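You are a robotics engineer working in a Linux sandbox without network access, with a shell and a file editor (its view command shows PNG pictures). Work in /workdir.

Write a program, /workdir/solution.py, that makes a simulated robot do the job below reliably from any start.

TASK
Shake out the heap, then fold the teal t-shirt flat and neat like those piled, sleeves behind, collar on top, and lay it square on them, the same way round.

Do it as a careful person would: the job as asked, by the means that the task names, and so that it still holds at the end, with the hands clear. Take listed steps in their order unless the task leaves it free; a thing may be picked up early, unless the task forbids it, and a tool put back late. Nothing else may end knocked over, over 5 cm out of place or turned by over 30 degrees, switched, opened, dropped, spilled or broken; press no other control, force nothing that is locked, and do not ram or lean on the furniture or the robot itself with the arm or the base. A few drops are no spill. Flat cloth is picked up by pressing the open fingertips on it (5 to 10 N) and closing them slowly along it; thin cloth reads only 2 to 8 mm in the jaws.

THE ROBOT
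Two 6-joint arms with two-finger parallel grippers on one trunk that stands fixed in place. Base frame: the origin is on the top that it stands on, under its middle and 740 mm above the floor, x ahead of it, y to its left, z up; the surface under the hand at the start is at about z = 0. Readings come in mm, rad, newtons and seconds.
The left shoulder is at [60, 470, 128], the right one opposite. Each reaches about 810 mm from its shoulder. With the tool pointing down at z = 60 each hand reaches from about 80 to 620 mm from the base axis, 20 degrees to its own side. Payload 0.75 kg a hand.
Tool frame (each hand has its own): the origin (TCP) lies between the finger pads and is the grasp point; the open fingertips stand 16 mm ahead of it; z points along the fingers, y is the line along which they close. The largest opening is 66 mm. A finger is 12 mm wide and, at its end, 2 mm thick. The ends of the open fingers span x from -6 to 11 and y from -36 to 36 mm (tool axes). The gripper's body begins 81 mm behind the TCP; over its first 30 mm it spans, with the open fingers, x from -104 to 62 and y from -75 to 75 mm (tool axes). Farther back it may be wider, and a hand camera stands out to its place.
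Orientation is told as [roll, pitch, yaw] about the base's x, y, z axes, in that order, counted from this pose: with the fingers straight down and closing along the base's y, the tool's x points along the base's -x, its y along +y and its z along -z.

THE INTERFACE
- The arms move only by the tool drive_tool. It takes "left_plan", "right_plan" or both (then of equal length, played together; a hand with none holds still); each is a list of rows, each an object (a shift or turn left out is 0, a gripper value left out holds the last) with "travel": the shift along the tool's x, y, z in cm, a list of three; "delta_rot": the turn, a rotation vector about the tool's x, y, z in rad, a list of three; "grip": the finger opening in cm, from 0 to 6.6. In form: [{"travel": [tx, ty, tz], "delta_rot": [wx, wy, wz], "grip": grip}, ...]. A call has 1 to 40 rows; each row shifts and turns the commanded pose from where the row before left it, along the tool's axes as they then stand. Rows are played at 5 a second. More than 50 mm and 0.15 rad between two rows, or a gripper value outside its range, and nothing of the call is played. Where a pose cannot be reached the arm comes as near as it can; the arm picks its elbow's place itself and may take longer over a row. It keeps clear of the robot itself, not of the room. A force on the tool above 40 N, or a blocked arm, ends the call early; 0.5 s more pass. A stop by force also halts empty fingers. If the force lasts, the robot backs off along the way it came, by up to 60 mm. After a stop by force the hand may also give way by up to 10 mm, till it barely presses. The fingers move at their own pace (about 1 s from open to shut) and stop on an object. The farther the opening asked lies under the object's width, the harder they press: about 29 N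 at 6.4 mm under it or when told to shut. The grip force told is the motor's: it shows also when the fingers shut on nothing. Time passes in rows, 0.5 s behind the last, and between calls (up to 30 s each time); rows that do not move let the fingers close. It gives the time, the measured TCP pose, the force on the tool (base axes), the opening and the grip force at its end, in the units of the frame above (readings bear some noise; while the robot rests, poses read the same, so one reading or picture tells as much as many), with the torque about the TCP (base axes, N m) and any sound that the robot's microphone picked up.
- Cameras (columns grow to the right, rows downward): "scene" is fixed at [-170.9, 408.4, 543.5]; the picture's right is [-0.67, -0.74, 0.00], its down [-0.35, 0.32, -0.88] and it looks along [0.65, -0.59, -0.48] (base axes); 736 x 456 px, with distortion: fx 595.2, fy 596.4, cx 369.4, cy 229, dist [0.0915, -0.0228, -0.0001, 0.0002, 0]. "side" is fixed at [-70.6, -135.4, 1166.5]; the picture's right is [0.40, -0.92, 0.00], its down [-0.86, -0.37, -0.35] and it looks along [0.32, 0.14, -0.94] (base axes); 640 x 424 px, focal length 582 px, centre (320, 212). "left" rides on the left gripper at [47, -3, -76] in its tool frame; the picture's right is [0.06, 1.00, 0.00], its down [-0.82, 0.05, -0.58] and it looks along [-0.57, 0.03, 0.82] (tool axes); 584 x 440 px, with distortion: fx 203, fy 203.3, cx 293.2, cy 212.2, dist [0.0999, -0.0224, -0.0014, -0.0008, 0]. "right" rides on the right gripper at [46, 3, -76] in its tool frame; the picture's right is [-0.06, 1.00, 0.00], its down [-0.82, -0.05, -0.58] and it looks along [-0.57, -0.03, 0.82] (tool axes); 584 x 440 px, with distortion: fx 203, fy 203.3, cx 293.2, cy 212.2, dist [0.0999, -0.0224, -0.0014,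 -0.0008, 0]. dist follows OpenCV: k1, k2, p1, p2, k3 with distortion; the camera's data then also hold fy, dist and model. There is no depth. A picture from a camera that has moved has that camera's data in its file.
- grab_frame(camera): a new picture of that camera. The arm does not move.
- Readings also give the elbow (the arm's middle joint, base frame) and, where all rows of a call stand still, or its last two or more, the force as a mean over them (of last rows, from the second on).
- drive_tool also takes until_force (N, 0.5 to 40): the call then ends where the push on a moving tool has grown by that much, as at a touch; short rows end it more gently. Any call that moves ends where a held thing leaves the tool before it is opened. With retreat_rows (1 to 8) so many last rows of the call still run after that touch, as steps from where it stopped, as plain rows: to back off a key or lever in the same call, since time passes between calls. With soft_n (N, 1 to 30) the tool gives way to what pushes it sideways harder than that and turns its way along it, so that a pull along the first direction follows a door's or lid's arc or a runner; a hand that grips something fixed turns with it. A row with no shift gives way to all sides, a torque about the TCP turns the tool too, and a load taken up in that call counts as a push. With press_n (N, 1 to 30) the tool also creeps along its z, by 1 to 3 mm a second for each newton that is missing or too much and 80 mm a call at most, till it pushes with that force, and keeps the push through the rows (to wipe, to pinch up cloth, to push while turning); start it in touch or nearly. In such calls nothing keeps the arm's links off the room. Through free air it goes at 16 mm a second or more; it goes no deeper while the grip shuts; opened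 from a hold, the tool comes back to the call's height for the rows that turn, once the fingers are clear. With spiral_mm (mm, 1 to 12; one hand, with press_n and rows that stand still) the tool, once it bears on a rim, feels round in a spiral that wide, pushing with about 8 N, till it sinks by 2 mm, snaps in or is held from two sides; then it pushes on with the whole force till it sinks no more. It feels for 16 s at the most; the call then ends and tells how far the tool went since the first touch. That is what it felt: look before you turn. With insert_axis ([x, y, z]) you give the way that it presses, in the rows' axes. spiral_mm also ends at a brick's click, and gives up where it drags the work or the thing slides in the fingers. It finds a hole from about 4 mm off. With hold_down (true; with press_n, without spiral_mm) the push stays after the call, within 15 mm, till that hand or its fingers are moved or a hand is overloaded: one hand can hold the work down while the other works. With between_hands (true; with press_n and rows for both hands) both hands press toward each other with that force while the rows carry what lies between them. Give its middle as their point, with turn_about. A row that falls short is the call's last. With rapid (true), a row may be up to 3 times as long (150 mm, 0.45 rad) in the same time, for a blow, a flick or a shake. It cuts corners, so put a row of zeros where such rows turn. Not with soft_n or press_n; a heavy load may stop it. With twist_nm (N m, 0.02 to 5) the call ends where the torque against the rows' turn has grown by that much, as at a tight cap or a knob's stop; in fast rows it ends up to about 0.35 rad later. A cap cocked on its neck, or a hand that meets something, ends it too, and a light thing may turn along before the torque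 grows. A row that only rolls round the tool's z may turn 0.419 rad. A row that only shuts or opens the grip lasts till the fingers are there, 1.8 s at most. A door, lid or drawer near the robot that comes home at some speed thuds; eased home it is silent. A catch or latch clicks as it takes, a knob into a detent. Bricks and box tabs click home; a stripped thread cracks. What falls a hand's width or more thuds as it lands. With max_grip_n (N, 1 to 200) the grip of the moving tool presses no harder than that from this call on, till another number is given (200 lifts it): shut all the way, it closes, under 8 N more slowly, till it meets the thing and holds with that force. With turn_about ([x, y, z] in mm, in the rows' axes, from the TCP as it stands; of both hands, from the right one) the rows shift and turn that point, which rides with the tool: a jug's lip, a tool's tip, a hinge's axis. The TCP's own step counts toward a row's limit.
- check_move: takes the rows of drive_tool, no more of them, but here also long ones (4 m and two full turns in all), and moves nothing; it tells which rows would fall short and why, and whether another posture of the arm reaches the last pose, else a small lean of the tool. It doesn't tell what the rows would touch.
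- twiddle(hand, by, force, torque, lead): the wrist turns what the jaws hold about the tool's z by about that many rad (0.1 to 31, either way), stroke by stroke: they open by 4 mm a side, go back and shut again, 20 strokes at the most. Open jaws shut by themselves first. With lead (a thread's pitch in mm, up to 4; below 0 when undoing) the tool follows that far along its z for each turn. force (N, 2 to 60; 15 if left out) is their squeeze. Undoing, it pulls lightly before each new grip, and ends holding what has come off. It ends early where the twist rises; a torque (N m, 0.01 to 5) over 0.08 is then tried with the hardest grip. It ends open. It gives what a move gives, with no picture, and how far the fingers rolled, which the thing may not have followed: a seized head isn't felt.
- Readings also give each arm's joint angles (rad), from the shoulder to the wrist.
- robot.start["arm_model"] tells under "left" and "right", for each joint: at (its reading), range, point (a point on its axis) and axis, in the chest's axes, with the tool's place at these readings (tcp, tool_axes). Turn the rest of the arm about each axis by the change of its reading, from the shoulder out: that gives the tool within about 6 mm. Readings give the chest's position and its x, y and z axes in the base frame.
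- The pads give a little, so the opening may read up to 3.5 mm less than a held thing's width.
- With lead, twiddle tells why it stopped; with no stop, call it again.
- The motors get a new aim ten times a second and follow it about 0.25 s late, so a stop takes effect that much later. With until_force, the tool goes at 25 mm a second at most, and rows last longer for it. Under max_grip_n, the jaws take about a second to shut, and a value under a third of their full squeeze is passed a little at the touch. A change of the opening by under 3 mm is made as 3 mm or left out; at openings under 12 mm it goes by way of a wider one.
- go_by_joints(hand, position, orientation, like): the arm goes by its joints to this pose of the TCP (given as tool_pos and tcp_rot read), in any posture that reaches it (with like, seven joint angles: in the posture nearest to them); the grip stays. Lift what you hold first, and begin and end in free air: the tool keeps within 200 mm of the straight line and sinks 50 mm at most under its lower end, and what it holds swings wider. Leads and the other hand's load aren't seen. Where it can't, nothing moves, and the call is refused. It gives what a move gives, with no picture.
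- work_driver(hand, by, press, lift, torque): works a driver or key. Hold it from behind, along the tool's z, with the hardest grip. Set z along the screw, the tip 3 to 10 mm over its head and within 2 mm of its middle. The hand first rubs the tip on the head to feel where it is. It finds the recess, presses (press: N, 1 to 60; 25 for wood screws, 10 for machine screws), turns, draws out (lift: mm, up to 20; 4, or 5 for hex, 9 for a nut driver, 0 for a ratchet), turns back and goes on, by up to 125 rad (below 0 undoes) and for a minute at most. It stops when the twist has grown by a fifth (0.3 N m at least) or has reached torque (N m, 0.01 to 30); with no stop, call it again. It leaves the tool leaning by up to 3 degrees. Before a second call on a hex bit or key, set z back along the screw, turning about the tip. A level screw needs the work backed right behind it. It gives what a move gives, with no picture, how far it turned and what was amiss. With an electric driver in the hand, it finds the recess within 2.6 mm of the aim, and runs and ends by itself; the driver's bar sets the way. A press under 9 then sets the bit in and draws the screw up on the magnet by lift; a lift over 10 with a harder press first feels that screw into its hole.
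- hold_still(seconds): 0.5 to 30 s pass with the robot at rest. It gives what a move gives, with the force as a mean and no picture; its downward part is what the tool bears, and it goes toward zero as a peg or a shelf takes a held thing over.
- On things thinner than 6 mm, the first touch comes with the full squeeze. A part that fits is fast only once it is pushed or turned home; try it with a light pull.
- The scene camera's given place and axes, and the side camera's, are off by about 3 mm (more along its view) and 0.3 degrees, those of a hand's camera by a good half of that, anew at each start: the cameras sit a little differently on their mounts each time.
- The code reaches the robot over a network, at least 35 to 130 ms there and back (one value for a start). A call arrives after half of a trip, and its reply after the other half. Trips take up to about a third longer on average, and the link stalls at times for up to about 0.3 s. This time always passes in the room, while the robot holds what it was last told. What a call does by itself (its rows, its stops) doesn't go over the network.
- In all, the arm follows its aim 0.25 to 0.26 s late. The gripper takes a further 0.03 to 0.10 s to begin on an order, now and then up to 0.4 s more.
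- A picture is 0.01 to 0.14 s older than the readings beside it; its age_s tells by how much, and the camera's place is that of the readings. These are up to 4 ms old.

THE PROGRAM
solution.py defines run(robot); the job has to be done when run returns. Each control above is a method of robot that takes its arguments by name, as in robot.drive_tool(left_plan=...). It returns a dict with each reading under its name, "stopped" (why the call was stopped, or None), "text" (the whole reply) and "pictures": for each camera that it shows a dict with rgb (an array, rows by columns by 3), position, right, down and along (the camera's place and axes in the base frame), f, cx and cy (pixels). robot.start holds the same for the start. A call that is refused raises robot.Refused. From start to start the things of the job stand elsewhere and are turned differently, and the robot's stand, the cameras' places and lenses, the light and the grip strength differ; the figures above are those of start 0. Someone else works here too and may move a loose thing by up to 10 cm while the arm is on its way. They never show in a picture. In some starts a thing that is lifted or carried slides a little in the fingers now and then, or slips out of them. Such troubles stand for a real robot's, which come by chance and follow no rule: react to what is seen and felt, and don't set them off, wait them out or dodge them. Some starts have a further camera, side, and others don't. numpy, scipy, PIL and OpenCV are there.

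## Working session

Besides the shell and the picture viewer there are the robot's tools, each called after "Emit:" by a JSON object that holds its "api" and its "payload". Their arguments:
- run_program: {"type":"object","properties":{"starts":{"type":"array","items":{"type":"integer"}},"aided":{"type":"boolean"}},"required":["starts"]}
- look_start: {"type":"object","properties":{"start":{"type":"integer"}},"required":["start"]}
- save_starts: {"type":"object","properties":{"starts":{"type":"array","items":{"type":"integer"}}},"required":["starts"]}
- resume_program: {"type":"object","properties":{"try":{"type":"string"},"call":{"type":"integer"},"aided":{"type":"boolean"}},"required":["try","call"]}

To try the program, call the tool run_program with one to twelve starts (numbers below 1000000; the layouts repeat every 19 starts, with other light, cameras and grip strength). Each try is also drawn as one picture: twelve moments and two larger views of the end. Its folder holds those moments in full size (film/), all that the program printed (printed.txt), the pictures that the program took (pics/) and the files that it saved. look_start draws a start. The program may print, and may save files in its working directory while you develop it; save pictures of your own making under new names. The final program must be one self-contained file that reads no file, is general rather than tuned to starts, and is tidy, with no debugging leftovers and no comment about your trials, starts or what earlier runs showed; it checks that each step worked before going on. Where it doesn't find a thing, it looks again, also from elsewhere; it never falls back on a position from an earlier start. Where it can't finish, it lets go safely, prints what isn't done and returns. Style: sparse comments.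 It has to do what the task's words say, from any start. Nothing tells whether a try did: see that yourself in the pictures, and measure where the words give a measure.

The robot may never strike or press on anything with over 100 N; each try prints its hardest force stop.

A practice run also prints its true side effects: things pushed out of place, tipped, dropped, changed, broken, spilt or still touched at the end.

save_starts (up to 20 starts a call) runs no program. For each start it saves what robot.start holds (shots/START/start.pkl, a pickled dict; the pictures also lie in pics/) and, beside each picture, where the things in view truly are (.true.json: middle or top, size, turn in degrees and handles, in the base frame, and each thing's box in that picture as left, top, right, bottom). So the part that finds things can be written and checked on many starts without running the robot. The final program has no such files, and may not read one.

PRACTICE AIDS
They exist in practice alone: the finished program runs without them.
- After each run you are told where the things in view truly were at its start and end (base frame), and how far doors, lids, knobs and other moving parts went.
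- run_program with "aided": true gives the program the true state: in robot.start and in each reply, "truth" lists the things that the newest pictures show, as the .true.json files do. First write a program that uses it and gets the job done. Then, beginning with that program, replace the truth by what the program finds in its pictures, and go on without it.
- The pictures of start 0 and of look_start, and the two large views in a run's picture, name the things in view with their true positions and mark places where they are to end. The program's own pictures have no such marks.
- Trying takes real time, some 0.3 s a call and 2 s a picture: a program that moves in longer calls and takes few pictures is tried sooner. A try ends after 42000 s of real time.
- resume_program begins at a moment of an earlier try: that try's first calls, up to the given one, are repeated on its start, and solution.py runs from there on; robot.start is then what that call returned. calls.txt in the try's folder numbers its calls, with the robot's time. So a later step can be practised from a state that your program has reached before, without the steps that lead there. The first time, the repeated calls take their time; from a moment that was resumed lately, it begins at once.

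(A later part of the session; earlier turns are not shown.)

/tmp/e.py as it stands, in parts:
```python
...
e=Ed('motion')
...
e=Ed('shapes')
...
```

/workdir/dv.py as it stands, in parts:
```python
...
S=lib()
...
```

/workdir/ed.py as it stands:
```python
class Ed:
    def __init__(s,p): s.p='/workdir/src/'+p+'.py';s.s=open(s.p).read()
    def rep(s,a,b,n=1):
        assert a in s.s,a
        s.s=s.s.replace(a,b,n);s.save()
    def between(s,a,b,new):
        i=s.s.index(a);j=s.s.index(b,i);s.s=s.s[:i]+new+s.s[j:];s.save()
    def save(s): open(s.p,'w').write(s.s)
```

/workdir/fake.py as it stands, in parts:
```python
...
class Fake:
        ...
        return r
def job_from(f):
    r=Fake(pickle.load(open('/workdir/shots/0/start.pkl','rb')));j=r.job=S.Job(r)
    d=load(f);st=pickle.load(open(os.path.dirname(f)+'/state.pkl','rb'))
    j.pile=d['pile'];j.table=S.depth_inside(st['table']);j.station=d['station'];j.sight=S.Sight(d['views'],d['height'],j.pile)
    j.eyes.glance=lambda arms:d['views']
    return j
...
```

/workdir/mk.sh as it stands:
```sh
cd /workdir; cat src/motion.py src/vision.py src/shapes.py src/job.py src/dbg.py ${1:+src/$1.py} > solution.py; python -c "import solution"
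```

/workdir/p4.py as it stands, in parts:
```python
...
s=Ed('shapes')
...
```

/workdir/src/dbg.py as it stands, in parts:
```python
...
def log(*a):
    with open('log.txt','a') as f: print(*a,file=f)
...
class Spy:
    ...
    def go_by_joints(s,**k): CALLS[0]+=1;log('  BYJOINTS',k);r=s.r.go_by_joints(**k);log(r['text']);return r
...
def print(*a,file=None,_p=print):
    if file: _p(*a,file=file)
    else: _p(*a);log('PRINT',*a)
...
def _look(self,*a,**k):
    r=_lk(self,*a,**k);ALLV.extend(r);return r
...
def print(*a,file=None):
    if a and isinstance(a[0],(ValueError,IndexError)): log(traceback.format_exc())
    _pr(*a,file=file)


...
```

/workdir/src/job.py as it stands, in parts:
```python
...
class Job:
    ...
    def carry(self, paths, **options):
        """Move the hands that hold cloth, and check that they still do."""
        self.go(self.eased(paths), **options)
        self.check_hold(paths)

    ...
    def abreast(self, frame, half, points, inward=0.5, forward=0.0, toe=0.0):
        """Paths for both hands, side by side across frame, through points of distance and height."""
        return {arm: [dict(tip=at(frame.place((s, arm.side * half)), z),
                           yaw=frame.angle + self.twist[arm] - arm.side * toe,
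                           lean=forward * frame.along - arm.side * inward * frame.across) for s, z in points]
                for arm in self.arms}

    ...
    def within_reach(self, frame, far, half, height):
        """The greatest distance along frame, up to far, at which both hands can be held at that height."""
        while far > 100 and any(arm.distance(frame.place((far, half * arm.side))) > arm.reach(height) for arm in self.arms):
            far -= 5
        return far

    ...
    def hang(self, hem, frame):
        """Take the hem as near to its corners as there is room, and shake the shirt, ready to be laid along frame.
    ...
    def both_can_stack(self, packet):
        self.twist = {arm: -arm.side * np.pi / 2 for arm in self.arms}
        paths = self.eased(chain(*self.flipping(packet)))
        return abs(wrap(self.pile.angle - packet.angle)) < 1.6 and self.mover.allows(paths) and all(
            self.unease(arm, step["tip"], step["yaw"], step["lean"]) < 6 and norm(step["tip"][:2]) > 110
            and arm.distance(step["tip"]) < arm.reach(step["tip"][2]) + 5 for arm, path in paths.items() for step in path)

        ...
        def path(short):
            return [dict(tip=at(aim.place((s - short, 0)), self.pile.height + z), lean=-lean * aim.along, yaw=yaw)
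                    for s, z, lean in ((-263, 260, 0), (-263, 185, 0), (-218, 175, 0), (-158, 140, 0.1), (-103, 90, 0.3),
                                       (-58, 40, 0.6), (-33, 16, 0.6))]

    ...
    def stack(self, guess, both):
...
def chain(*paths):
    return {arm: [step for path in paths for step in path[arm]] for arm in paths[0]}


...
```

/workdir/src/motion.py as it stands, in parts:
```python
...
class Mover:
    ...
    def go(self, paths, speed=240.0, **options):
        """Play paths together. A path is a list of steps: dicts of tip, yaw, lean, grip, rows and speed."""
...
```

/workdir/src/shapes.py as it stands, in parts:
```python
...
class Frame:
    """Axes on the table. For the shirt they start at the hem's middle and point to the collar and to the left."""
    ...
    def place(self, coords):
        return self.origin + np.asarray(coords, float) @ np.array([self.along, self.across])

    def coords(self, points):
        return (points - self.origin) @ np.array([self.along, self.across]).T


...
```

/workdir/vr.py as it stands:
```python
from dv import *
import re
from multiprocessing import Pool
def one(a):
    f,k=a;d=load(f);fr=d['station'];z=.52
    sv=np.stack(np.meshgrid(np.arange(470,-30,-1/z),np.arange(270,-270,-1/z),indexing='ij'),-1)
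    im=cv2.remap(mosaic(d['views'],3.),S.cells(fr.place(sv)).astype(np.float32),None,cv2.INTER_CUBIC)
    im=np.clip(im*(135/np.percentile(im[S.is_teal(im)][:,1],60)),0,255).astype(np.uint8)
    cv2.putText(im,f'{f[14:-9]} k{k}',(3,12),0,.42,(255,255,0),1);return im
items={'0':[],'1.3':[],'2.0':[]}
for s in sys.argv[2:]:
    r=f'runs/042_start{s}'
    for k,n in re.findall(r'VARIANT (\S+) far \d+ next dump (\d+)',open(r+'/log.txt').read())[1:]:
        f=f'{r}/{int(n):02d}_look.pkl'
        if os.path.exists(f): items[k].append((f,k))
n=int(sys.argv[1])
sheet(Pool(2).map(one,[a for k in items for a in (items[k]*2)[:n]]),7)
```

View /workdir/v/a.png

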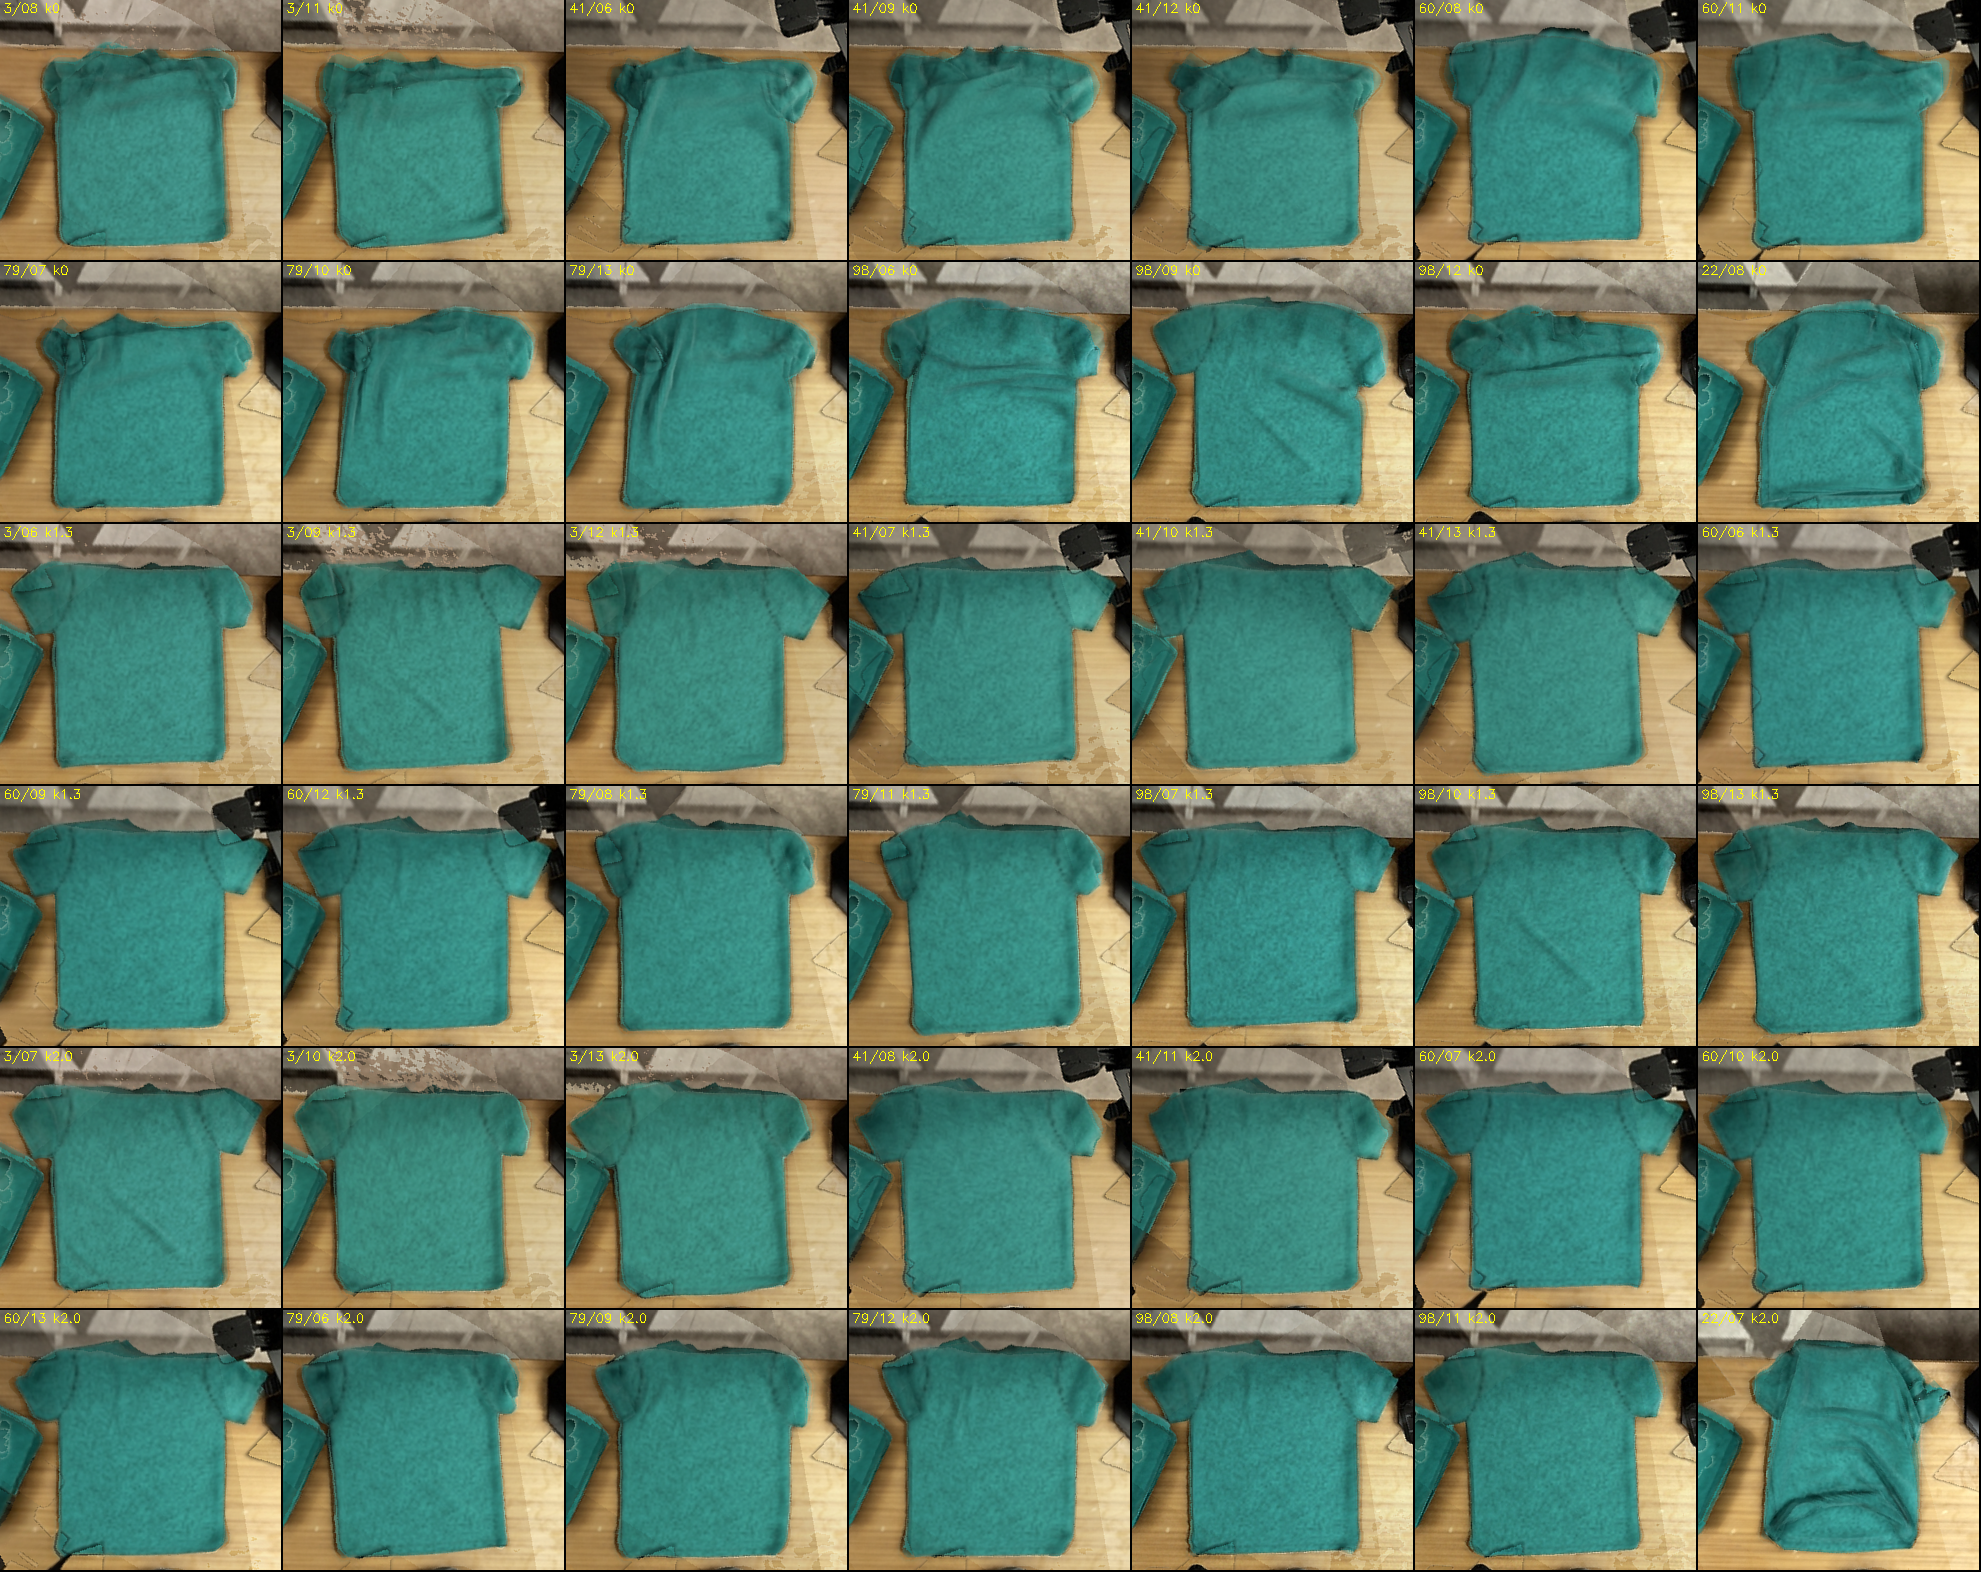

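```bash
cd /workdir; python vr.py 14 13 51 70 6 44 63; tail -5 runs/042_start60/log.txt | cut -c1-200;  tail -5 runs/042_start70/log.txt | cut -c1-200; grep -A4 "VARIANT 1.3" runs/042_start3/log.txt | cut -c1-220 | head -12
```

```text
  go 219 t381 real 4730  | l [201.  91. 125.] e [ -2.   1. -14.] F [ 1. -2. -6.] o 27.7 | r [ -21. -144.  125.] e [ 3. -1. -9.] F [-1.  1. -6.] o 28.3
> observe call 219 []
  go 220 t385 real 4750  | l [200.  64. 360.] e [ 2. -4. -6.] F [ -3.  11. -10.] o 65.8 | r [ 157. -306.  360.] e [ 2. -0. -2.] F [-1.  1. -6.] o 66.1
< observe Sight(141140,white 0)
  dump 13 look calls 223
  go 236 t387 real 4481  | l [200.  64. 360.] e [-1. -0. -7.] F [ -5.  12. -12.] o 65.5 | r [ 148. -302.  360.] e [-0.  3. -8.] F [-2. -2. -7.] o 65.6
  reg 24(1,1.7) 56(12,4.8)
  go 240 t390 real 4521  | l [293. 166. 360.] e [ 4. -3. -7.] F [10. -8. 10.] o 65.5 | r [ 205. -347.  360.] e [-1.  1. -7.] F [-3.  2. -6.] o 65.6
< observe Sight(148172,white 0)
  dump 13 look calls 243
VARIANT 1.3 far 334 next dump 6
  go 90 t141 real 1072  | l [334. -57. 480.] e [ -1. -13. -21.] F [ 12. -19.  15.] o 2.6 | r [ 132. -268.  480.] e [ 2.  6. -2.] F [ 4.  8. 10.] o 2.6
  go 91 t144 real 1124  | l [ 425. -144.  290.] e [ -7.  -7. -11.] F [-13.  18.  -7.] o 2.6 | r [ 223. -355.  290.] e [ 1.  0. -2.] F [7. 3. 6.] o 2.6
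  go 92 t147 real 1224  | l [205.  67.  15.] e [-2. -0. -8.] F [  4. -11.  -4.] o 2.3 | r [   3. -144.   15.] e [ 5. -3. -3.] F [ 6. -6.  2.] o 2.6
  go 93 t150 real 1281  | l [204.  89. 125.] e [ -2.   2. -11.] F [ 0. -2. -6.] o 28.4 | r [ -19. -145.  125.] e [  4.  -2. -13.] F [ 0.  2. -6.] o 27.5
--
VARIANT 1.3 far 334 next dump 9
  go 142 t241 real 2664  | l [334. -57. 480.] e [ -0.  -9. -15.] F [-1. -1. -2.] o 3.2 | r [ 132. -268.  480.] e [ 1.  5. -5.] F [ 2.  6. 11.] o 2.9
  go 143 t243 real 2707  | l [ 425. -144.  290.] e [-5. -6. -4.] F [-2. -1.  2.] o 3.2 | r [ 223. -355.  290.] e [ 1.  0. -4.] F [6. 1. 7.] o 2.9
  go 144 t247 real 2791  | l [205.  67.  15.] e [-2.  1. -9.] F [  5. -10.  -4.] o 2.9 | r [   3. -144.   15.] e [ 6. -4. -4.] F [ 6. -7.  2.] o 2.9
  go 145 t249 real 2836  | l [204.  89. 125.] e [ -2.   1. -13.] F [ 0. -2. -6.] o 28.1 | r [ -19. -145.  125.] e [  3.  -3. -14.] F [ 0.  1. -6.] o 27.8
--
```

View /workdir/v/a.png

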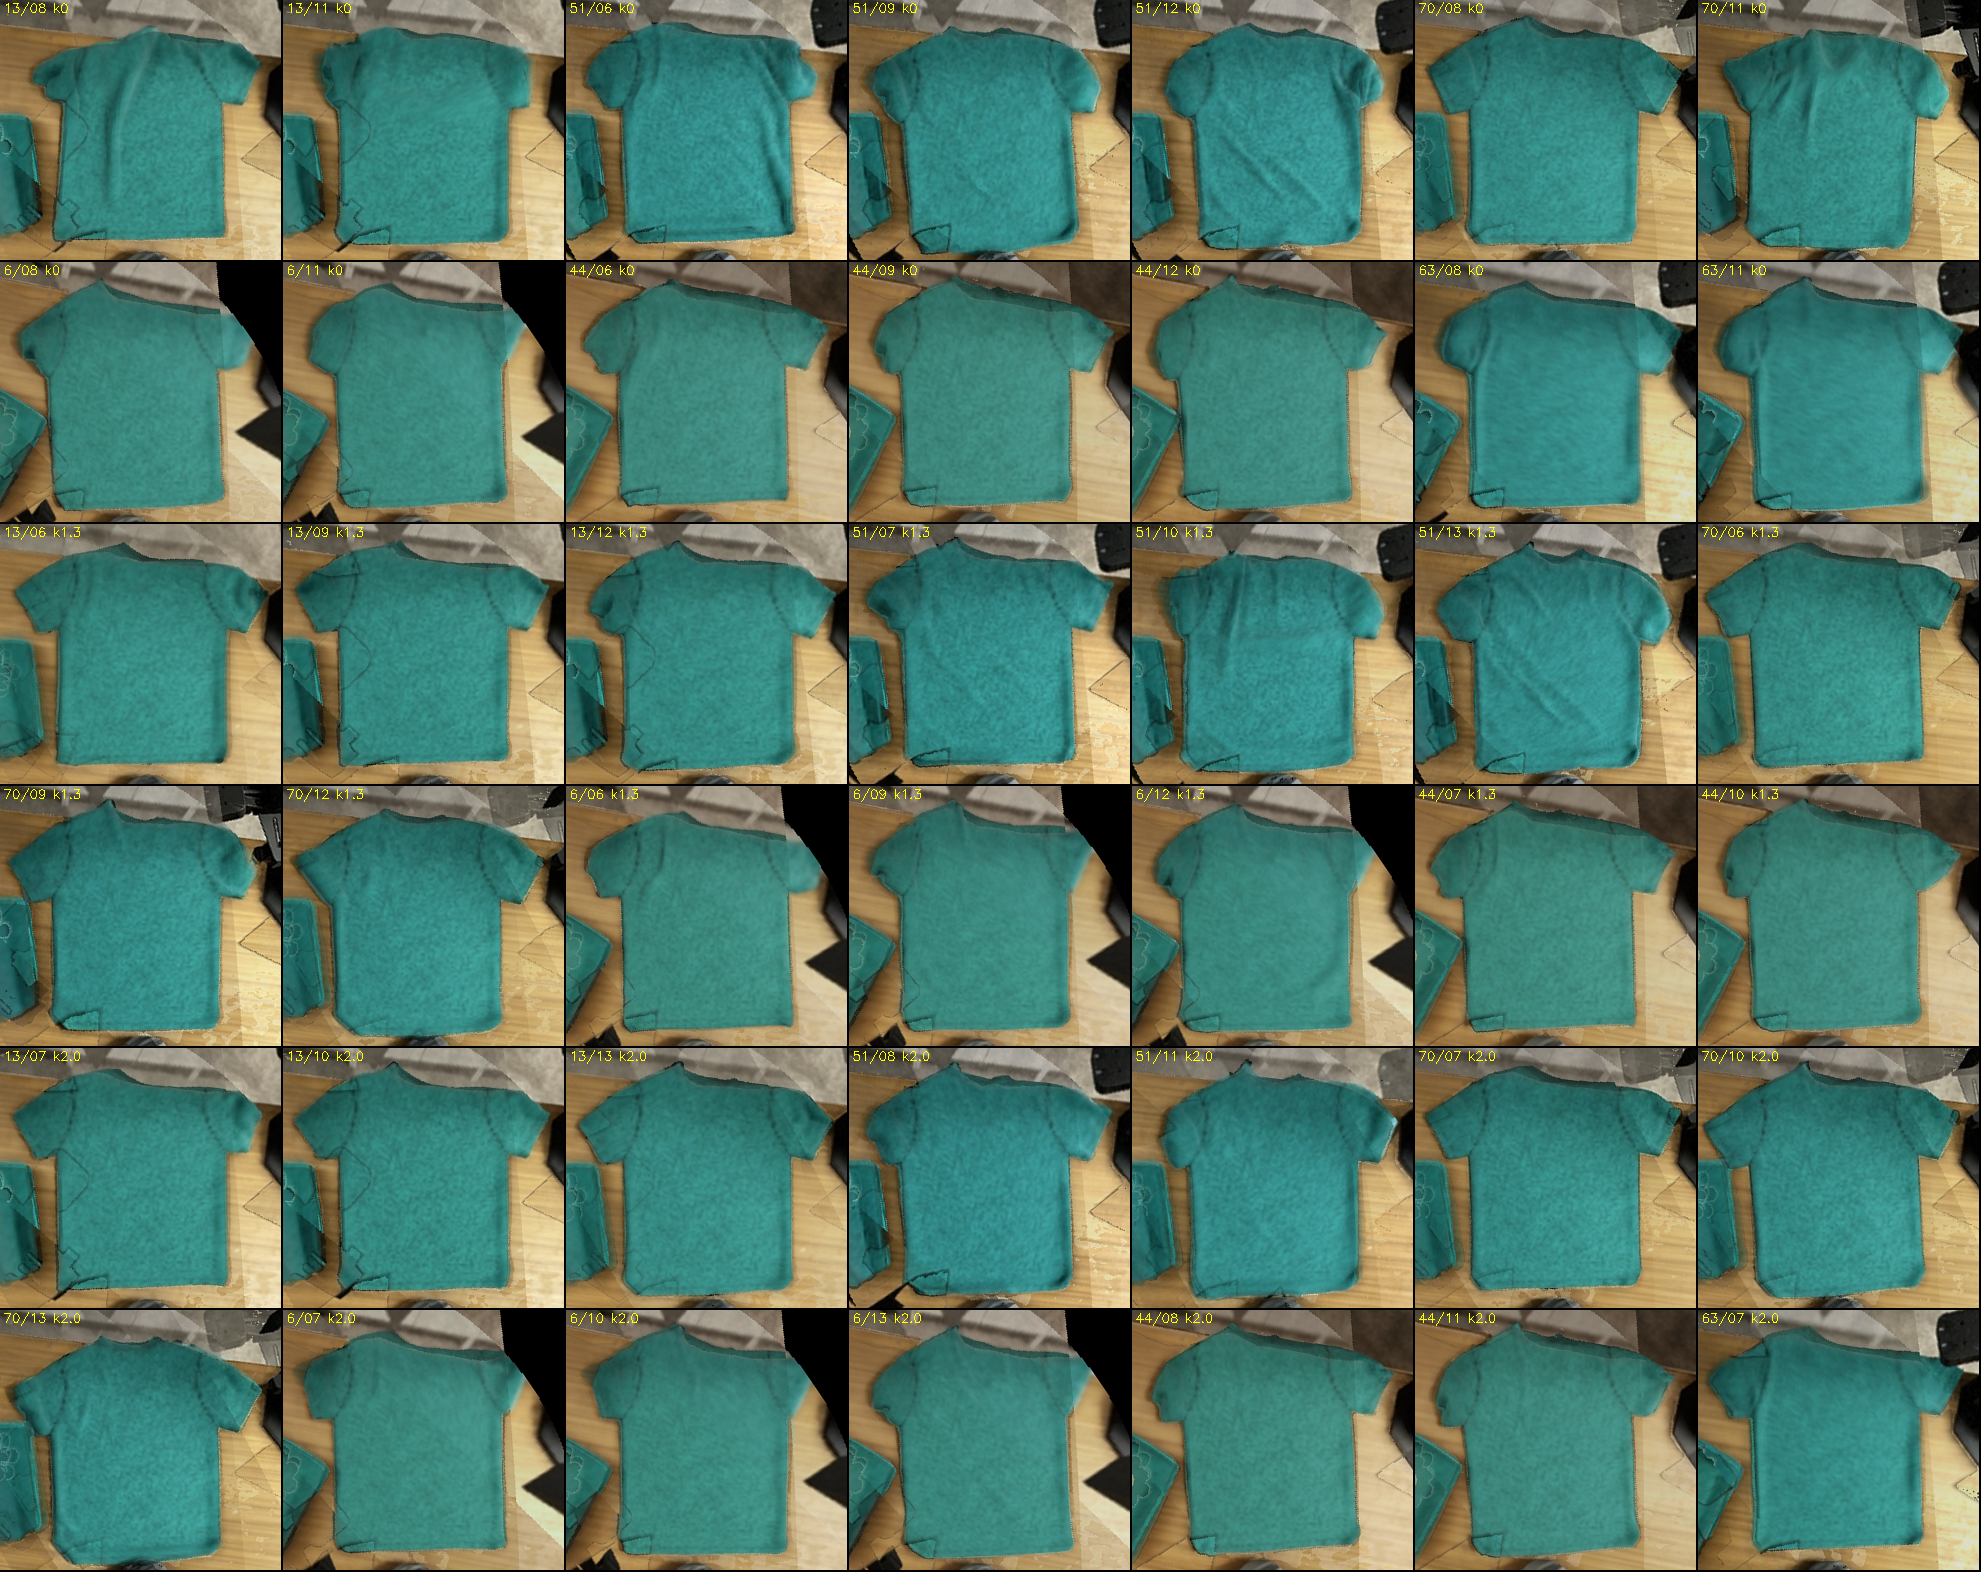

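```bash
cd /workdir; cat > /tmp/p3.py <<'EOF'
import sys; sys.path.insert(0,'/workdir')
from ed import Ed
j=Ed('job')
j.between('''        """Lay the shirt out at the station, from the collar to the hem."""''','''                         self.abreast(frame, half, [(76, 60)''','''        """Lay the shirt out at the station: swing its collar out beyond the hands, then draw the hem back."""
        middle, half, frame = self.hang(hem, self.station)
        far = self.within_reach(frame, 380, half, 450)
        ready = self.swing_to(middle, half, Frame(frame.place((far - 120, 0)), frame.angle), half, (485, 480))
        self.carry(chain(ready, self.pause(3)), speed=200)
        self.carry(self.abreast(frame, half, [(far, 455), (far, 380), (min(far, 330), 290)]), speed=220, rapid=True)
        self.carry(chain(self.abreast(frame, half, [(184, 150)], 0.45, 0.3, 0.2),
''')
j.rep('''    def swing_to(self''','''    def pause(self, rows):
        return {arm: [dict(rows=rows)] for arm in self.arms}

    def swing_to(self''')
j.rep("self.go({arm: [dict(rows=5)] for arm in self.arms})","self.go(self.pause(5))")
j.rep("chain(bring, {arm: [dict(rows=3)] for arm in self.arms})","chain(bring, self.pause(3))")
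d=Ed('dbg')
d.rep("log('  BYJOINTS',k);r=s.r.go_by_joints(**k);log(r['text']);return r","log('  BYJOINTS',k['hand']);r=s.r.go_by_joints(**k);log('   ',r['time'],r['stopped'],r[k['hand']+'_tool_pos']-np.array(k['position']));return r")
d.rep("NOSIDE=['100','111']","NOSIDE=['119','127','134']")
EOF
python /tmp/p3.py; ./mk.sh; sed -n '/def lay_flat/,/def turn_over/p' src/job.py; cat fake4.py | head -40
```

```text
    def lay_flat(self, hem):
        """Lay the shirt out at the station: swing its collar out beyond the hands, then draw the hem back."""
        middle, half, frame = self.hang(hem, self.station)
        far = self.within_reach(frame, 380, half, 450)
        ready = self.swing_to(middle, half, Frame(frame.place((far - 120, 0)), frame.angle), half, (485, 480))
        self.carry(chain(ready, self.pause(3)), speed=200)
        self.carry(self.abreast(frame, half, [(far, 455), (far, 380), (min(far, 330), 290)]), speed=220, rapid=True)
        self.carry(chain(self.abreast(frame, half, [(184, 150)], 0.45, 0.3, 0.2),
                         self.abreast(frame, half, [(76, 60), (35, 24), (25, 15)], 0.42, 0.42, 0.7)), speed=220)
        self.released = [arm.tip[:2] for arm in self.arms]
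        self.release({arm: unit(arm.side * frame.across - frame.along) for arm in self.arms}, 22, 18)

    def turn_over(self, hem):
from fake import *
import re
np.set_printoptions(precision=1,suppress=True)
Fake.Refused=KeyError
for r in [f for a in sys.argv[1:] for f in sorted(glob.glob('runs/'+a))]:
    last=None
    for l in open(r+'/log.txt'):
        if l.startswith('  dump') and ' look ' in l: last=int(l.split()[1])
        if l.startswith(('< fold_half','> fold_sides','< strip_frame')):
            n=[float(x) for x in re.findall(r'-?\d+\.?\d*',l.split('Frame')[1])];p=S.Frame(n[:2],np.radians(n[2]))
            j=job_from(f'{r}/{last:02d}_look.pkl');j.observe=lambda *a:j.sight;j.find_pile=lambda *a:0;j.refolds=1
            for a,(e,m) in zip(j.arms,pickle.load(open(r+'/state.pkl','rb'))['arms']): a.errors=e;a.adopt(a.true_tip(),a.reading[1])
            try:
                if 'fold_half' in l:
                    b=j.both_can_stack(p);j.stack(p,b);print(r,'stack ok',b)
                    j.let_go(j.arms);d=load(sorted(glob.glob(r+'/*final.pkl'))[-1]);j.view_closely=lambda c:d['views'];j.eyes.look=lambda *a:[];j.pile.flower_area=6200
                    print(j.faults());j.take_off()
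                elif 'strip' in l: j.fold_half(p,215);print(r,'half ok')
                else:
                    for side in(1,-1): j.fold_hem(p,side);j.fold_sleeve(p,side)
                    print(r,'sides ok')
            except S.Setback as e: print(r,e,[x.name+':'+str(x.lineno) for x in traceback.extract_tb(e.__traceback__)][0:4])
```

```bash
cd /workdir; python - <<'EOF'
s=open('fake.py').read()
if 'go_by_joints' not in s: s=s.replace("def job_from","    go_by_joints=drive_tool\ndef job_from")
open('fake.py','w').write(s)
EOF
cat > fake5.py <<'EOF'
from fake import *
import re
Fake.Refused=KeyError
for r in [f for a in sys.argv[1:] for f in sorted(glob.glob('runs/'+a))]:
    last=None
    for l in open(r+'/log.txt'):
        if l.startswith('  dump') and ' look ' in l: last=int(l.split()[1])
        if l.startswith('< packet_frame'):
            n=[float(x) for x in re.findall(r'-?\d+\.?\d*',l.split('Frame')[1])];p=S.Frame(n[:2],np.radians(n[2]))
            j=job_from(f'{r}/{last:02d}_look.pkl');j.observe=lambda *a:j.sight;j.find_pile=lambda *a:0;j.check_pile=lambda a:0
            rel=j.release
            def spy(w,*a):
                print('   release at',[j.pile.coords(arm.tip[:2]).round(1) for arm in w]);rel(w,*a)
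            j.release=spy
            b=j.both_can_stack(p);print(r,b)
            try: j.stack(p,b)
            except S.Setback as e: print(r,e,[x.name+':'+str(x.lineno) for x in traceback.extract_tb(e.__traceback__)][0:4])
            break
EOF
python fake5.py '039_*' 038_start85 038_start90
```

```text
runs/039_start100 True
   release at [array([87., 58.]), array([ 87., -58.])]
runs/039_start102 False
   release at [array([65.9,  0. ])]
runs/039_start105 False
   release at [array([78.5,  0. ])]
runs/039_start106 False
   release at [array([78.2,  0. ])]
runs/039_start110 False
   release at [array([67.3, -0. ])]
runs/039_start111 True
   release at [array([87.2, 58. ]), array([ 87.2, -58. ])]
runs/039_start113 True
   release at [array([85.9, 58. ]), array([ 85.9, -58. ])]
runs/039_start115 True
   release at [array([87.5, 58. ]), array([ 87.5, -58. ])]
runs/039_start95 False
   release at [array([59.1, -0. ])]
runs/039_start97 True
   release at [array([85.6, 58. ]), array([ 85.6, -58. ])]
runs/039_start98 True
   release at [array([87.6, 58. ]), array([ 87.6, -58. ])]
runs/039_start99 False
   release at [array([59.2, -0. ])]
runs/038_start85 False
   release at [array([69.9, -3.2])]
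runs/038_start90 False
   release at [array([78.9,  0. ])]
```

Emit:
{"api": "run_program", "payload": {"starts": [114,117,118,119,120,121,123,124,127,128,129,134]}}

```text
start 114: the program ran to its end; ended at 756 s after 496 calls; force stops 0; side effects: none; picture: runs/043_start114/film.png
truly, at the start (base frame, mm): teal t-shirt middle [247.0, 31.0, 32.0], its own corners (two of the hem, then the upper outer ends) [[301.0, -27.0, 1.0], [249.0, 24.0, 1.0], [292.0, 132.0, 1.0], [223.0, -60.0, 1.0]], the middle of its top edge [212.0, 110.0, 5.0], 21% lying open; folded teal t-shirt middle [506.0, 256.0, 31.0], turned 69.0 degrees; folded teal t-shirt middle [508.0, 253.0, 10.0], turned 67.0 degrees
truly, at the end (base frame, mm): teal t-shirt middle [523.0, 255.0, 55.0], its own corners (two of the hem, then the upper outer ends) [[394.0, 221.0, 51.0], [486.0, 325.0, 44.0], [482.0, 227.0, 59.0], [527.0, 319.0, 64.0]], the middle of its top edge [417.0, 312.0, 43.0], 28% lying open; folded teal t-shirt middle [506.0, 256.0, 31.0], turned 70.0 degrees; folded teal t-shirt middle [508.0, 253.0, 10.0], turned 67.0 degrees
The shirt on the pile is not neat: something sticks out; its front is pleated
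a hand has no cloth

start 117: the program ran to its end; ended at 787 s after 533 calls; force stops 0; side effects: none; picture: runs/043_start117/film.png
truly, at the start (base frame, mm): teal t-shirt middle [241.0, -95.0, 32.0], its own corners (two of the hem, then the upper outer ends) [[298.0, -150.0, 1.0], [243.0, -103.0, 1.0], [279.0, 8.0, 1.0], [222.0, -188.0, 1.0]], the middle of its top edge [200.0, -19.0, 5.0], 21% lying open; folded teal t-shirt middle [423.0, 89.0, 31.0], turned 20.0 degrees; folded teal t-shirt middle [418.0, 81.0, 10.0], turned 18.0 degrees
truly, at the end (base frame, mm): teal t-shirt middle [217.0, -165.0, 9.0], its own corners (two of the hem, then the upper outer ends) [[227.0, 35.0, 13.0], [373.0, -86.0, 2.0], [341.0, -240.0, 1.0], [22.0, -137.0, 17.0]], the middle of its top edge [161.0, -328.0, 2.0], 70% lying open; folded teal t-shirt middle [424.0, 89.0, 31.0], turned 20.0 degrees
the sides are not folded evenly
a hand has no cloth
stopped in row 2 (left hand): the held thing left the tool
stopped in row 2 (left hand): the held thing left the tool
Not done: the shirt does not lie neatly folded on the pile.

start 118: the program ran to its end; ended at 412 s after 254 calls; force stops 0; side effects: none; picture: runs/043_start118/film.png
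truly, at the start (base frame, mm): teal t-shirt middle [248.0, -155.0, 32.0], its own corners (two of the hem, then the upper outer ends) [[174.0, -127.0, 1.0], [244.0, -149.0, 1.0], [254.0, -265.0, 1.0], [229.0, -62.0, 1.0]], the middle of its top edge [316.0, -209.0, 5.0], 20% lying open; folded teal t-shirt middle [301.0, -481.0, 31.0], turned -92.0 degrees; folded teal t-shirt middle [299.0, -481.0, 10.0], turned -95.0 degrees
truly, at the end (base frame, mm): teal t-shirt middle [299.0, -468.0, 57.0], its own corners (two of the hem, then the upper outer ends) [[391.0, -419.0, 56.0], [397.0, -489.0, 46.0], [300.0, -410.0, 70.0], [307.0, -461.0, 48.0]], the middle of its top edge [418.0, -463.0, 42.0], 25% lying open; folded teal t-shirt middle [301.0, -481.0, 31.0], turned -92.0 degrees; folded teal t-shirt middle [299.0, -481.0, 10.0], turned -95.0 degrees

start 119: the program ran to its end; ended at 281 s after 172 calls; force stops 0; side effects: none; picture: runs/043_start119/film.png
truly, at the start (base frame, mm): teal t-shirt middle [288.0, -16.0, 32.0], its own corners (two of the hem, then the upper outer ends) [[359.0, 21.0, 1.0], [296.0, -16.0, 1.0], [203.0, 54.0, 1.0], [369.0, -64.0, 1.0]], the middle of its top edge [202.0, -29.0, 5.0], 21% lying open; folded teal t-shirt middle [273.0, 273.0, 31.0], turned 104.0 degrees; folded teal t-shirt middle [274.0, 264.0, 10.0], turned 102.0 degrees
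truly, at the end (base frame, mm): teal t-shirt middle [283.0, 275.0, 56.0], its own corners (two of the hem, then the upper outer ends) [[201.0, 184.0, 43.0], [201.0, 307.0, 45.0], [283.0, 250.0, 57.0], [238.0, 314.0, 63.0]], the middle of its top edge [162.0, 264.0, 43.0], 28% lying open; folded teal t-shirt middle [273.0, 273.0, 31.0], turned 104.0 degrees; folded teal t-shirt middle [274.0, 264.0, 10.0], turned 101.0 degrees

start 120: the program ran to its end; ended at 303 s after 196 calls; force stops 0; side effects: none; picture: runs/043_start120/film.png
truly, at the start (base frame, mm): teal t-shirt middle [168.0, -85.0, 32.0], its own corners (two of the hem, then the upper outer ends) [[228.0, -137.0, 1.0], [170.0, -93.0, 1.0], [201.0, 20.0, 1.0], [154.0, -179.0, 1.0]], the middle of its top edge [124.0, -11.0, 5.0], 21% lying open; folded teal t-shirt middle [308.0, 139.0, 31.0], turned 28.0 degrees; folded teal t-shirt middle [306.0, 134.0, 10.0], turned 25.0 degrees
truly, at the end (base frame, mm): teal t-shirt middle [303.0, 121.0, 58.0], its own corners (two of the hem, then the upper outer ends) [[188.0, 183.0, 47.0], [334.0, 211.0, 43.0], [267.0, 116.0, 55.0], [302.0, 171.0, 50.0]], the middle of its top edge [248.0, 232.0, 43.0], 28% lying open; folded teal t-shirt middle [308.0, 135.0, 31.0], turned 28.0 degrees; folded teal t-shirt middle [307.0, 131.0, 10.0], turned 25.0 degrees

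start 121: the program ran to its end; ended at 318 s after 209 calls; force stops 0; side effects: none; picture: runs/043_start121/film.png
truly, at the start (base frame, mm): teal t-shirt middle [239.0, -13.0, 32.0], its own corners (two of the hem, then the upper outer ends) [[305.0, -57.0, 1.0], [242.0, -20.0, 1.0], [258.0, 95.0, 1.0], [237.0, -108.0, 1.0]], the middle of its top edge [185.0, 55.0, 5.0], 21% lying open; folded teal t-shirt middle [485.0, 283.0, 31.0], turned 42.0 degrees; folded teal t-shirt middle [486.0, 281.0, 10.0], turned 40.0 degrees
truly, at the end (base frame, mm): teal t-shirt middle [483.0, 274.0, 56.0], its own corners (two of the hem, then the upper outer ends) [[383.0, 320.0, 44.0], [462.0, 352.0, 43.0], [439.0, 266.0, 69.0], [502.0, 316.0, 57.0]], the middle of its top edge [413.0, 373.0, 41.0], 26% lying open; folded teal t-shirt middle [488.0, 280.0, 31.0], turned 42.0 degrees; folded teal t-shirt middle [490.0, 279.0, 10.0], turned 39.0 degrees

start 123: the program ran to its end; ended at 382 s after 257 calls; force stops 0; side effects: none; picture: runs/043_start123/film.png
truly, at the start (base frame, mm): teal t-shirt middle [280.0, 44.0, 32.0], its own corners (two of the hem, then the upper outer ends) [[307.0, 118.0, 1.0], [286.0, 49.0, 1.0], [170.0, 37.0, 1.0], [372.0, 64.0, 1.0]], the middle of its top edge [226.0, -24.0, 5.0], 20% lying open; folded teal t-shirt middle [50.0, 224.0, 31.0], turned 145.0 degrees; folded teal t-shirt middle [57.0, 218.0, 10.0], turned 143.0 degrees
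truly, at the end (base frame, mm): teal t-shirt middle [67.0, 231.0, 56.0], its own corners (two of the hem, then the upper outer ends) [[46.0, 125.0, 49.0], [-20.0, 216.0, 49.0], [105.0, 184.0, 70.0], [8.0, 224.0, 65.0]], the middle of its top edge [-10.0, 148.0, 43.0], 25% lying open; folded teal t-shirt middle [50.0, 224.0, 31.0], turned 145.0 degrees; folded teal t-shirt middle [57.0, 218.0, 10.0], turned 143.0 degrees

start 124: the program ran to its end; ended at 297 s after 201 calls; force stops 0; side effects: none; picture: runs/043_start124/film.png
truly, at the start (base frame, mm): teal t-shirt middle [248.0, 14.0, 32.0], its own corners (two of the hem, then the upper outer ends) [[325.0, -2.0, 1.0], [253.0, 8.0, 1.0], [225.0, 122.0, 1.0], [282.0, -74.0, 1.0]], the middle of its top edge [172.0, 57.0, 5.0], 20% lying open; folded teal t-shirt middle [359.0, 337.0, 31.0], turned 98.0 degrees; folded teal t-shirt middle [359.0, 329.0, 10.0], turned 95.0 degrees
truly, at the end (base frame, mm): teal t-shirt middle [373.0, 332.0, 56.0], its own corners (two of the hem, then the upper outer ends) [[314.0, 275.0, 46.0], [299.0, 378.0, 46.0], [359.0, 297.0, 62.0], [344.0, 368.0, 58.0]], the middle of its top edge [247.0, 314.0, 43.0], 26% lying open; folded teal t-shirt middle [362.0, 337.0, 31.0], turned 98.0 degrees; folded teal t-shirt middle [362.0, 330.0, 10.0], turned 95.0 degrees

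start 127: the program ran to its end; ended at 291 s after 186 calls; force stops 0; side effects: none; picture: runs/043_start127/film.png
truly, at the start (base frame, mm): teal t-shirt middle [150.0, -70.0, 32.0], its own corners (two of the hem, then the upper outer ends) [[215.0, -116.0, 1.0], [153.0, -78.0, 1.0], [173.0, 37.0, 1.0], [146.0, -165.0, 1.0]], the middle of its top edge [99.0, -1.0, 5.0], 20% lying open; folded teal t-shirt middle [333.0, 121.0, 31.0], turned 59.0 degrees
truly, at the end (base frame, mm): teal t-shirt middle [339.0, 119.0, 58.0], its own corners (two of the hem, then the upper outer ends) [[246.0, 78.0, 43.0], [334.0, 198.0, 51.0], [294.0, 93.0, 68.0], [300.0, 173.0, 45.0]], the middle of its top edge [234.0, 186.0, 41.0], 28% lying open; folded teal t-shirt middle [334.0, 121.0, 31.0], turned 59.0 degrees; folded teal t-shirt middle [328.0, 114.0, 10.0], turned 56.0 degrees

start 128: the program ran to its end; ended at 1025 s after 703 calls; force stops 8, the hardest at 58 N; side effects: none; picture: runs/043_start128/film.png
truly, at the start (base frame, mm): teal t-shirt middle [254.0, 26.0, 32.0], its own corners (two of the hem, then the upper outer ends) [[333.0, 31.0, 1.0], [261.0, 22.0, 1.0], [204.0, 124.0, 1.0], [310.0, -51.0, 1.0]], the middle of its top edge [170.0, 47.0, 5.0], 21% lying open; folded teal t-shirt middle [344.0, 372.0, 31.0], turned 74.0 degrees; folded teal t-shirt middle [346.0, 369.0, 10.0], turned 71.0 degrees
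truly, at the end (base frame, mm): teal t-shirt middle [213.0, -26.0, 10.0], its own corners (two of the hem, then the upper outer ends) [[364.0, 116.0, 6.0], [341.0, -180.0, 2.0], [169.0, -230.0, 25.0], [177.0, 210.0, 10.0]], the middle of its top edge [100.0, -11.0, 2.0], 61% lying open; folded teal t-shirt middle [344.0, 373.0, 31.0], turned 74.0 degrees; folded teal t-shirt middle [346.0, 369.0, 10.0], turned 71.0 degrees
out of reach, approached as far as the arm can: row 1 (row 1: the arm can't take that pose from this posture
stopped in row 3 (left hand): the force on the tool passed its limit at 40 N (the readings are from after the stop)
stopped in row 3 (left hand): the force on the tool passed its limit at 46 N (the readings are from after the stop)
stopped in row 3 (left hand): the force on the tool passed its limit at 58 N (the readings are from after the stop)
stopped in row 3 (left hand): the force on the tool passed its limit at 45 N (the readings are from after the stop)
stopped in row 3 (left hand): the force on the tool passed its limit at 40 N (the readings are from after the stop)
stopped in row 14 (left hand): the held thing left the tool
stopped in row 3 (left hand): the force on the tool passed its limit at 42 N (the readings are from after the stop)
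a hand does not get to its place
stopped in row 3 (left hand): the force on the tool passed its limit at 49 N (the readings are from after the stop)
stopped in row 4 (right hand): the held thing left the tool
Not done: the shirt does not lie neatly folded on the pile.

start 129: the program ran to its end; ended at 398 s after 251 calls; force stops 0; side effects: none; picture: runs/043_start129/film.png
truly, at the start (base frame, mm): teal t-shirt middle [223.0, 113.0, 32.0], its own corners (two of the hem, then the upper outer ends) [[263.0, 182.0, 1.0], [230.0, 117.0, 1.0], [114.0, 126.0, 1.0], [318.0, 117.0, 1.0]], the middle of its top edge [158.0, 56.0, 5.0], 21% lying open
truly, at the end (base frame, mm): teal t-shirt middle [-119.0, 253.0, 55.0], its own corners (two of the hem, then the upper outer ends) [[-92.0, 129.0, 17.0], [-183.0, 204.0, 43.0], [-86.0, 203.0, 70.0], [-104.0, 229.0, 52.0]], the middle of its top edge [-182.0, 162.0, 43.0], 27% lying open

start 134: the program ran to its end; ended at 737 s after 451 calls; force stops 0; side effects: none; picture: runs/043_start134/film.png
truly, at the start (base frame, mm): teal t-shirt middle [254.0, -69.0, 32.0], its own corners (two of the hem, then the upper outer ends) [[315.0, -119.0, 1.0], [256.0, -77.0, 1.0], [284.0, 37.0, 1.0], [242.0, -163.0, 1.0]], the middle of its top edge [207.0, 4.0, 5.0], 20% lying open; folded teal t-shirt middle [520.0, 136.0, 31.0], turned 43.0 degrees; folded teal t-shirt middle [521.0, 134.0, 10.0], turned 41.0 degrees
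truly, at the end (base frame, mm): teal t-shirt middle [266.0, -151.0, 3.0], its own corners (two of the hem, then the upper outer ends) [[159.0, 89.0, 9.0], [31.0, -148.0, 10.0], [269.0, -354.0, 24.0], [471.0, -76.0, 19.0]], the middle of its top edge [415.0, -247.0, -25.0], 90% lying open; folded teal t-shirt middle [521.0, 136.0, 31.0], turned 43.0 degrees
the sides are not folded evenly
a hand has no cloth
the shirt has been moved
stopped in row 2 (left hand): the held thing left the tool
Not done: the shirt does not lie neatly folded on the pile.
```

```bash
cd /workdir; python fi.py 1.1 6 '043_start*' | cut -c1-80
```

```text
043 114 c11 f15 l4 r18 median f-2 l2 r8 fl 16 5 z62 a0.82 [[184.0, -180.0], [142
043 114 c12 f18 l4 r13 median f5 l-5 r8 fl 10 -0 z62 a0.96 [[191.0, -175.0], [13
043 123 c-2 f11 l2 r-0 median f2 l-1 r-13 fl 16 9 z69 a0.92 [[-145.0, 23.0], [14
043 124 c11 f4 l-0 r-5 median f-1 l-2 r-10 fl 17 16 z69 a0.90 [[138.0, -184.0], 
043 127 c11 f-1 l6 r4 median f-5 l-1 r-0 fl 23 -12 z76 a0.88 [[140.0, -202.0], [
043 129 c7 f-7 l8 r-8 median f-8 l4 r-11 fl 29 1 z69 a0.95 [[-113.0, 146.0], [-9
```

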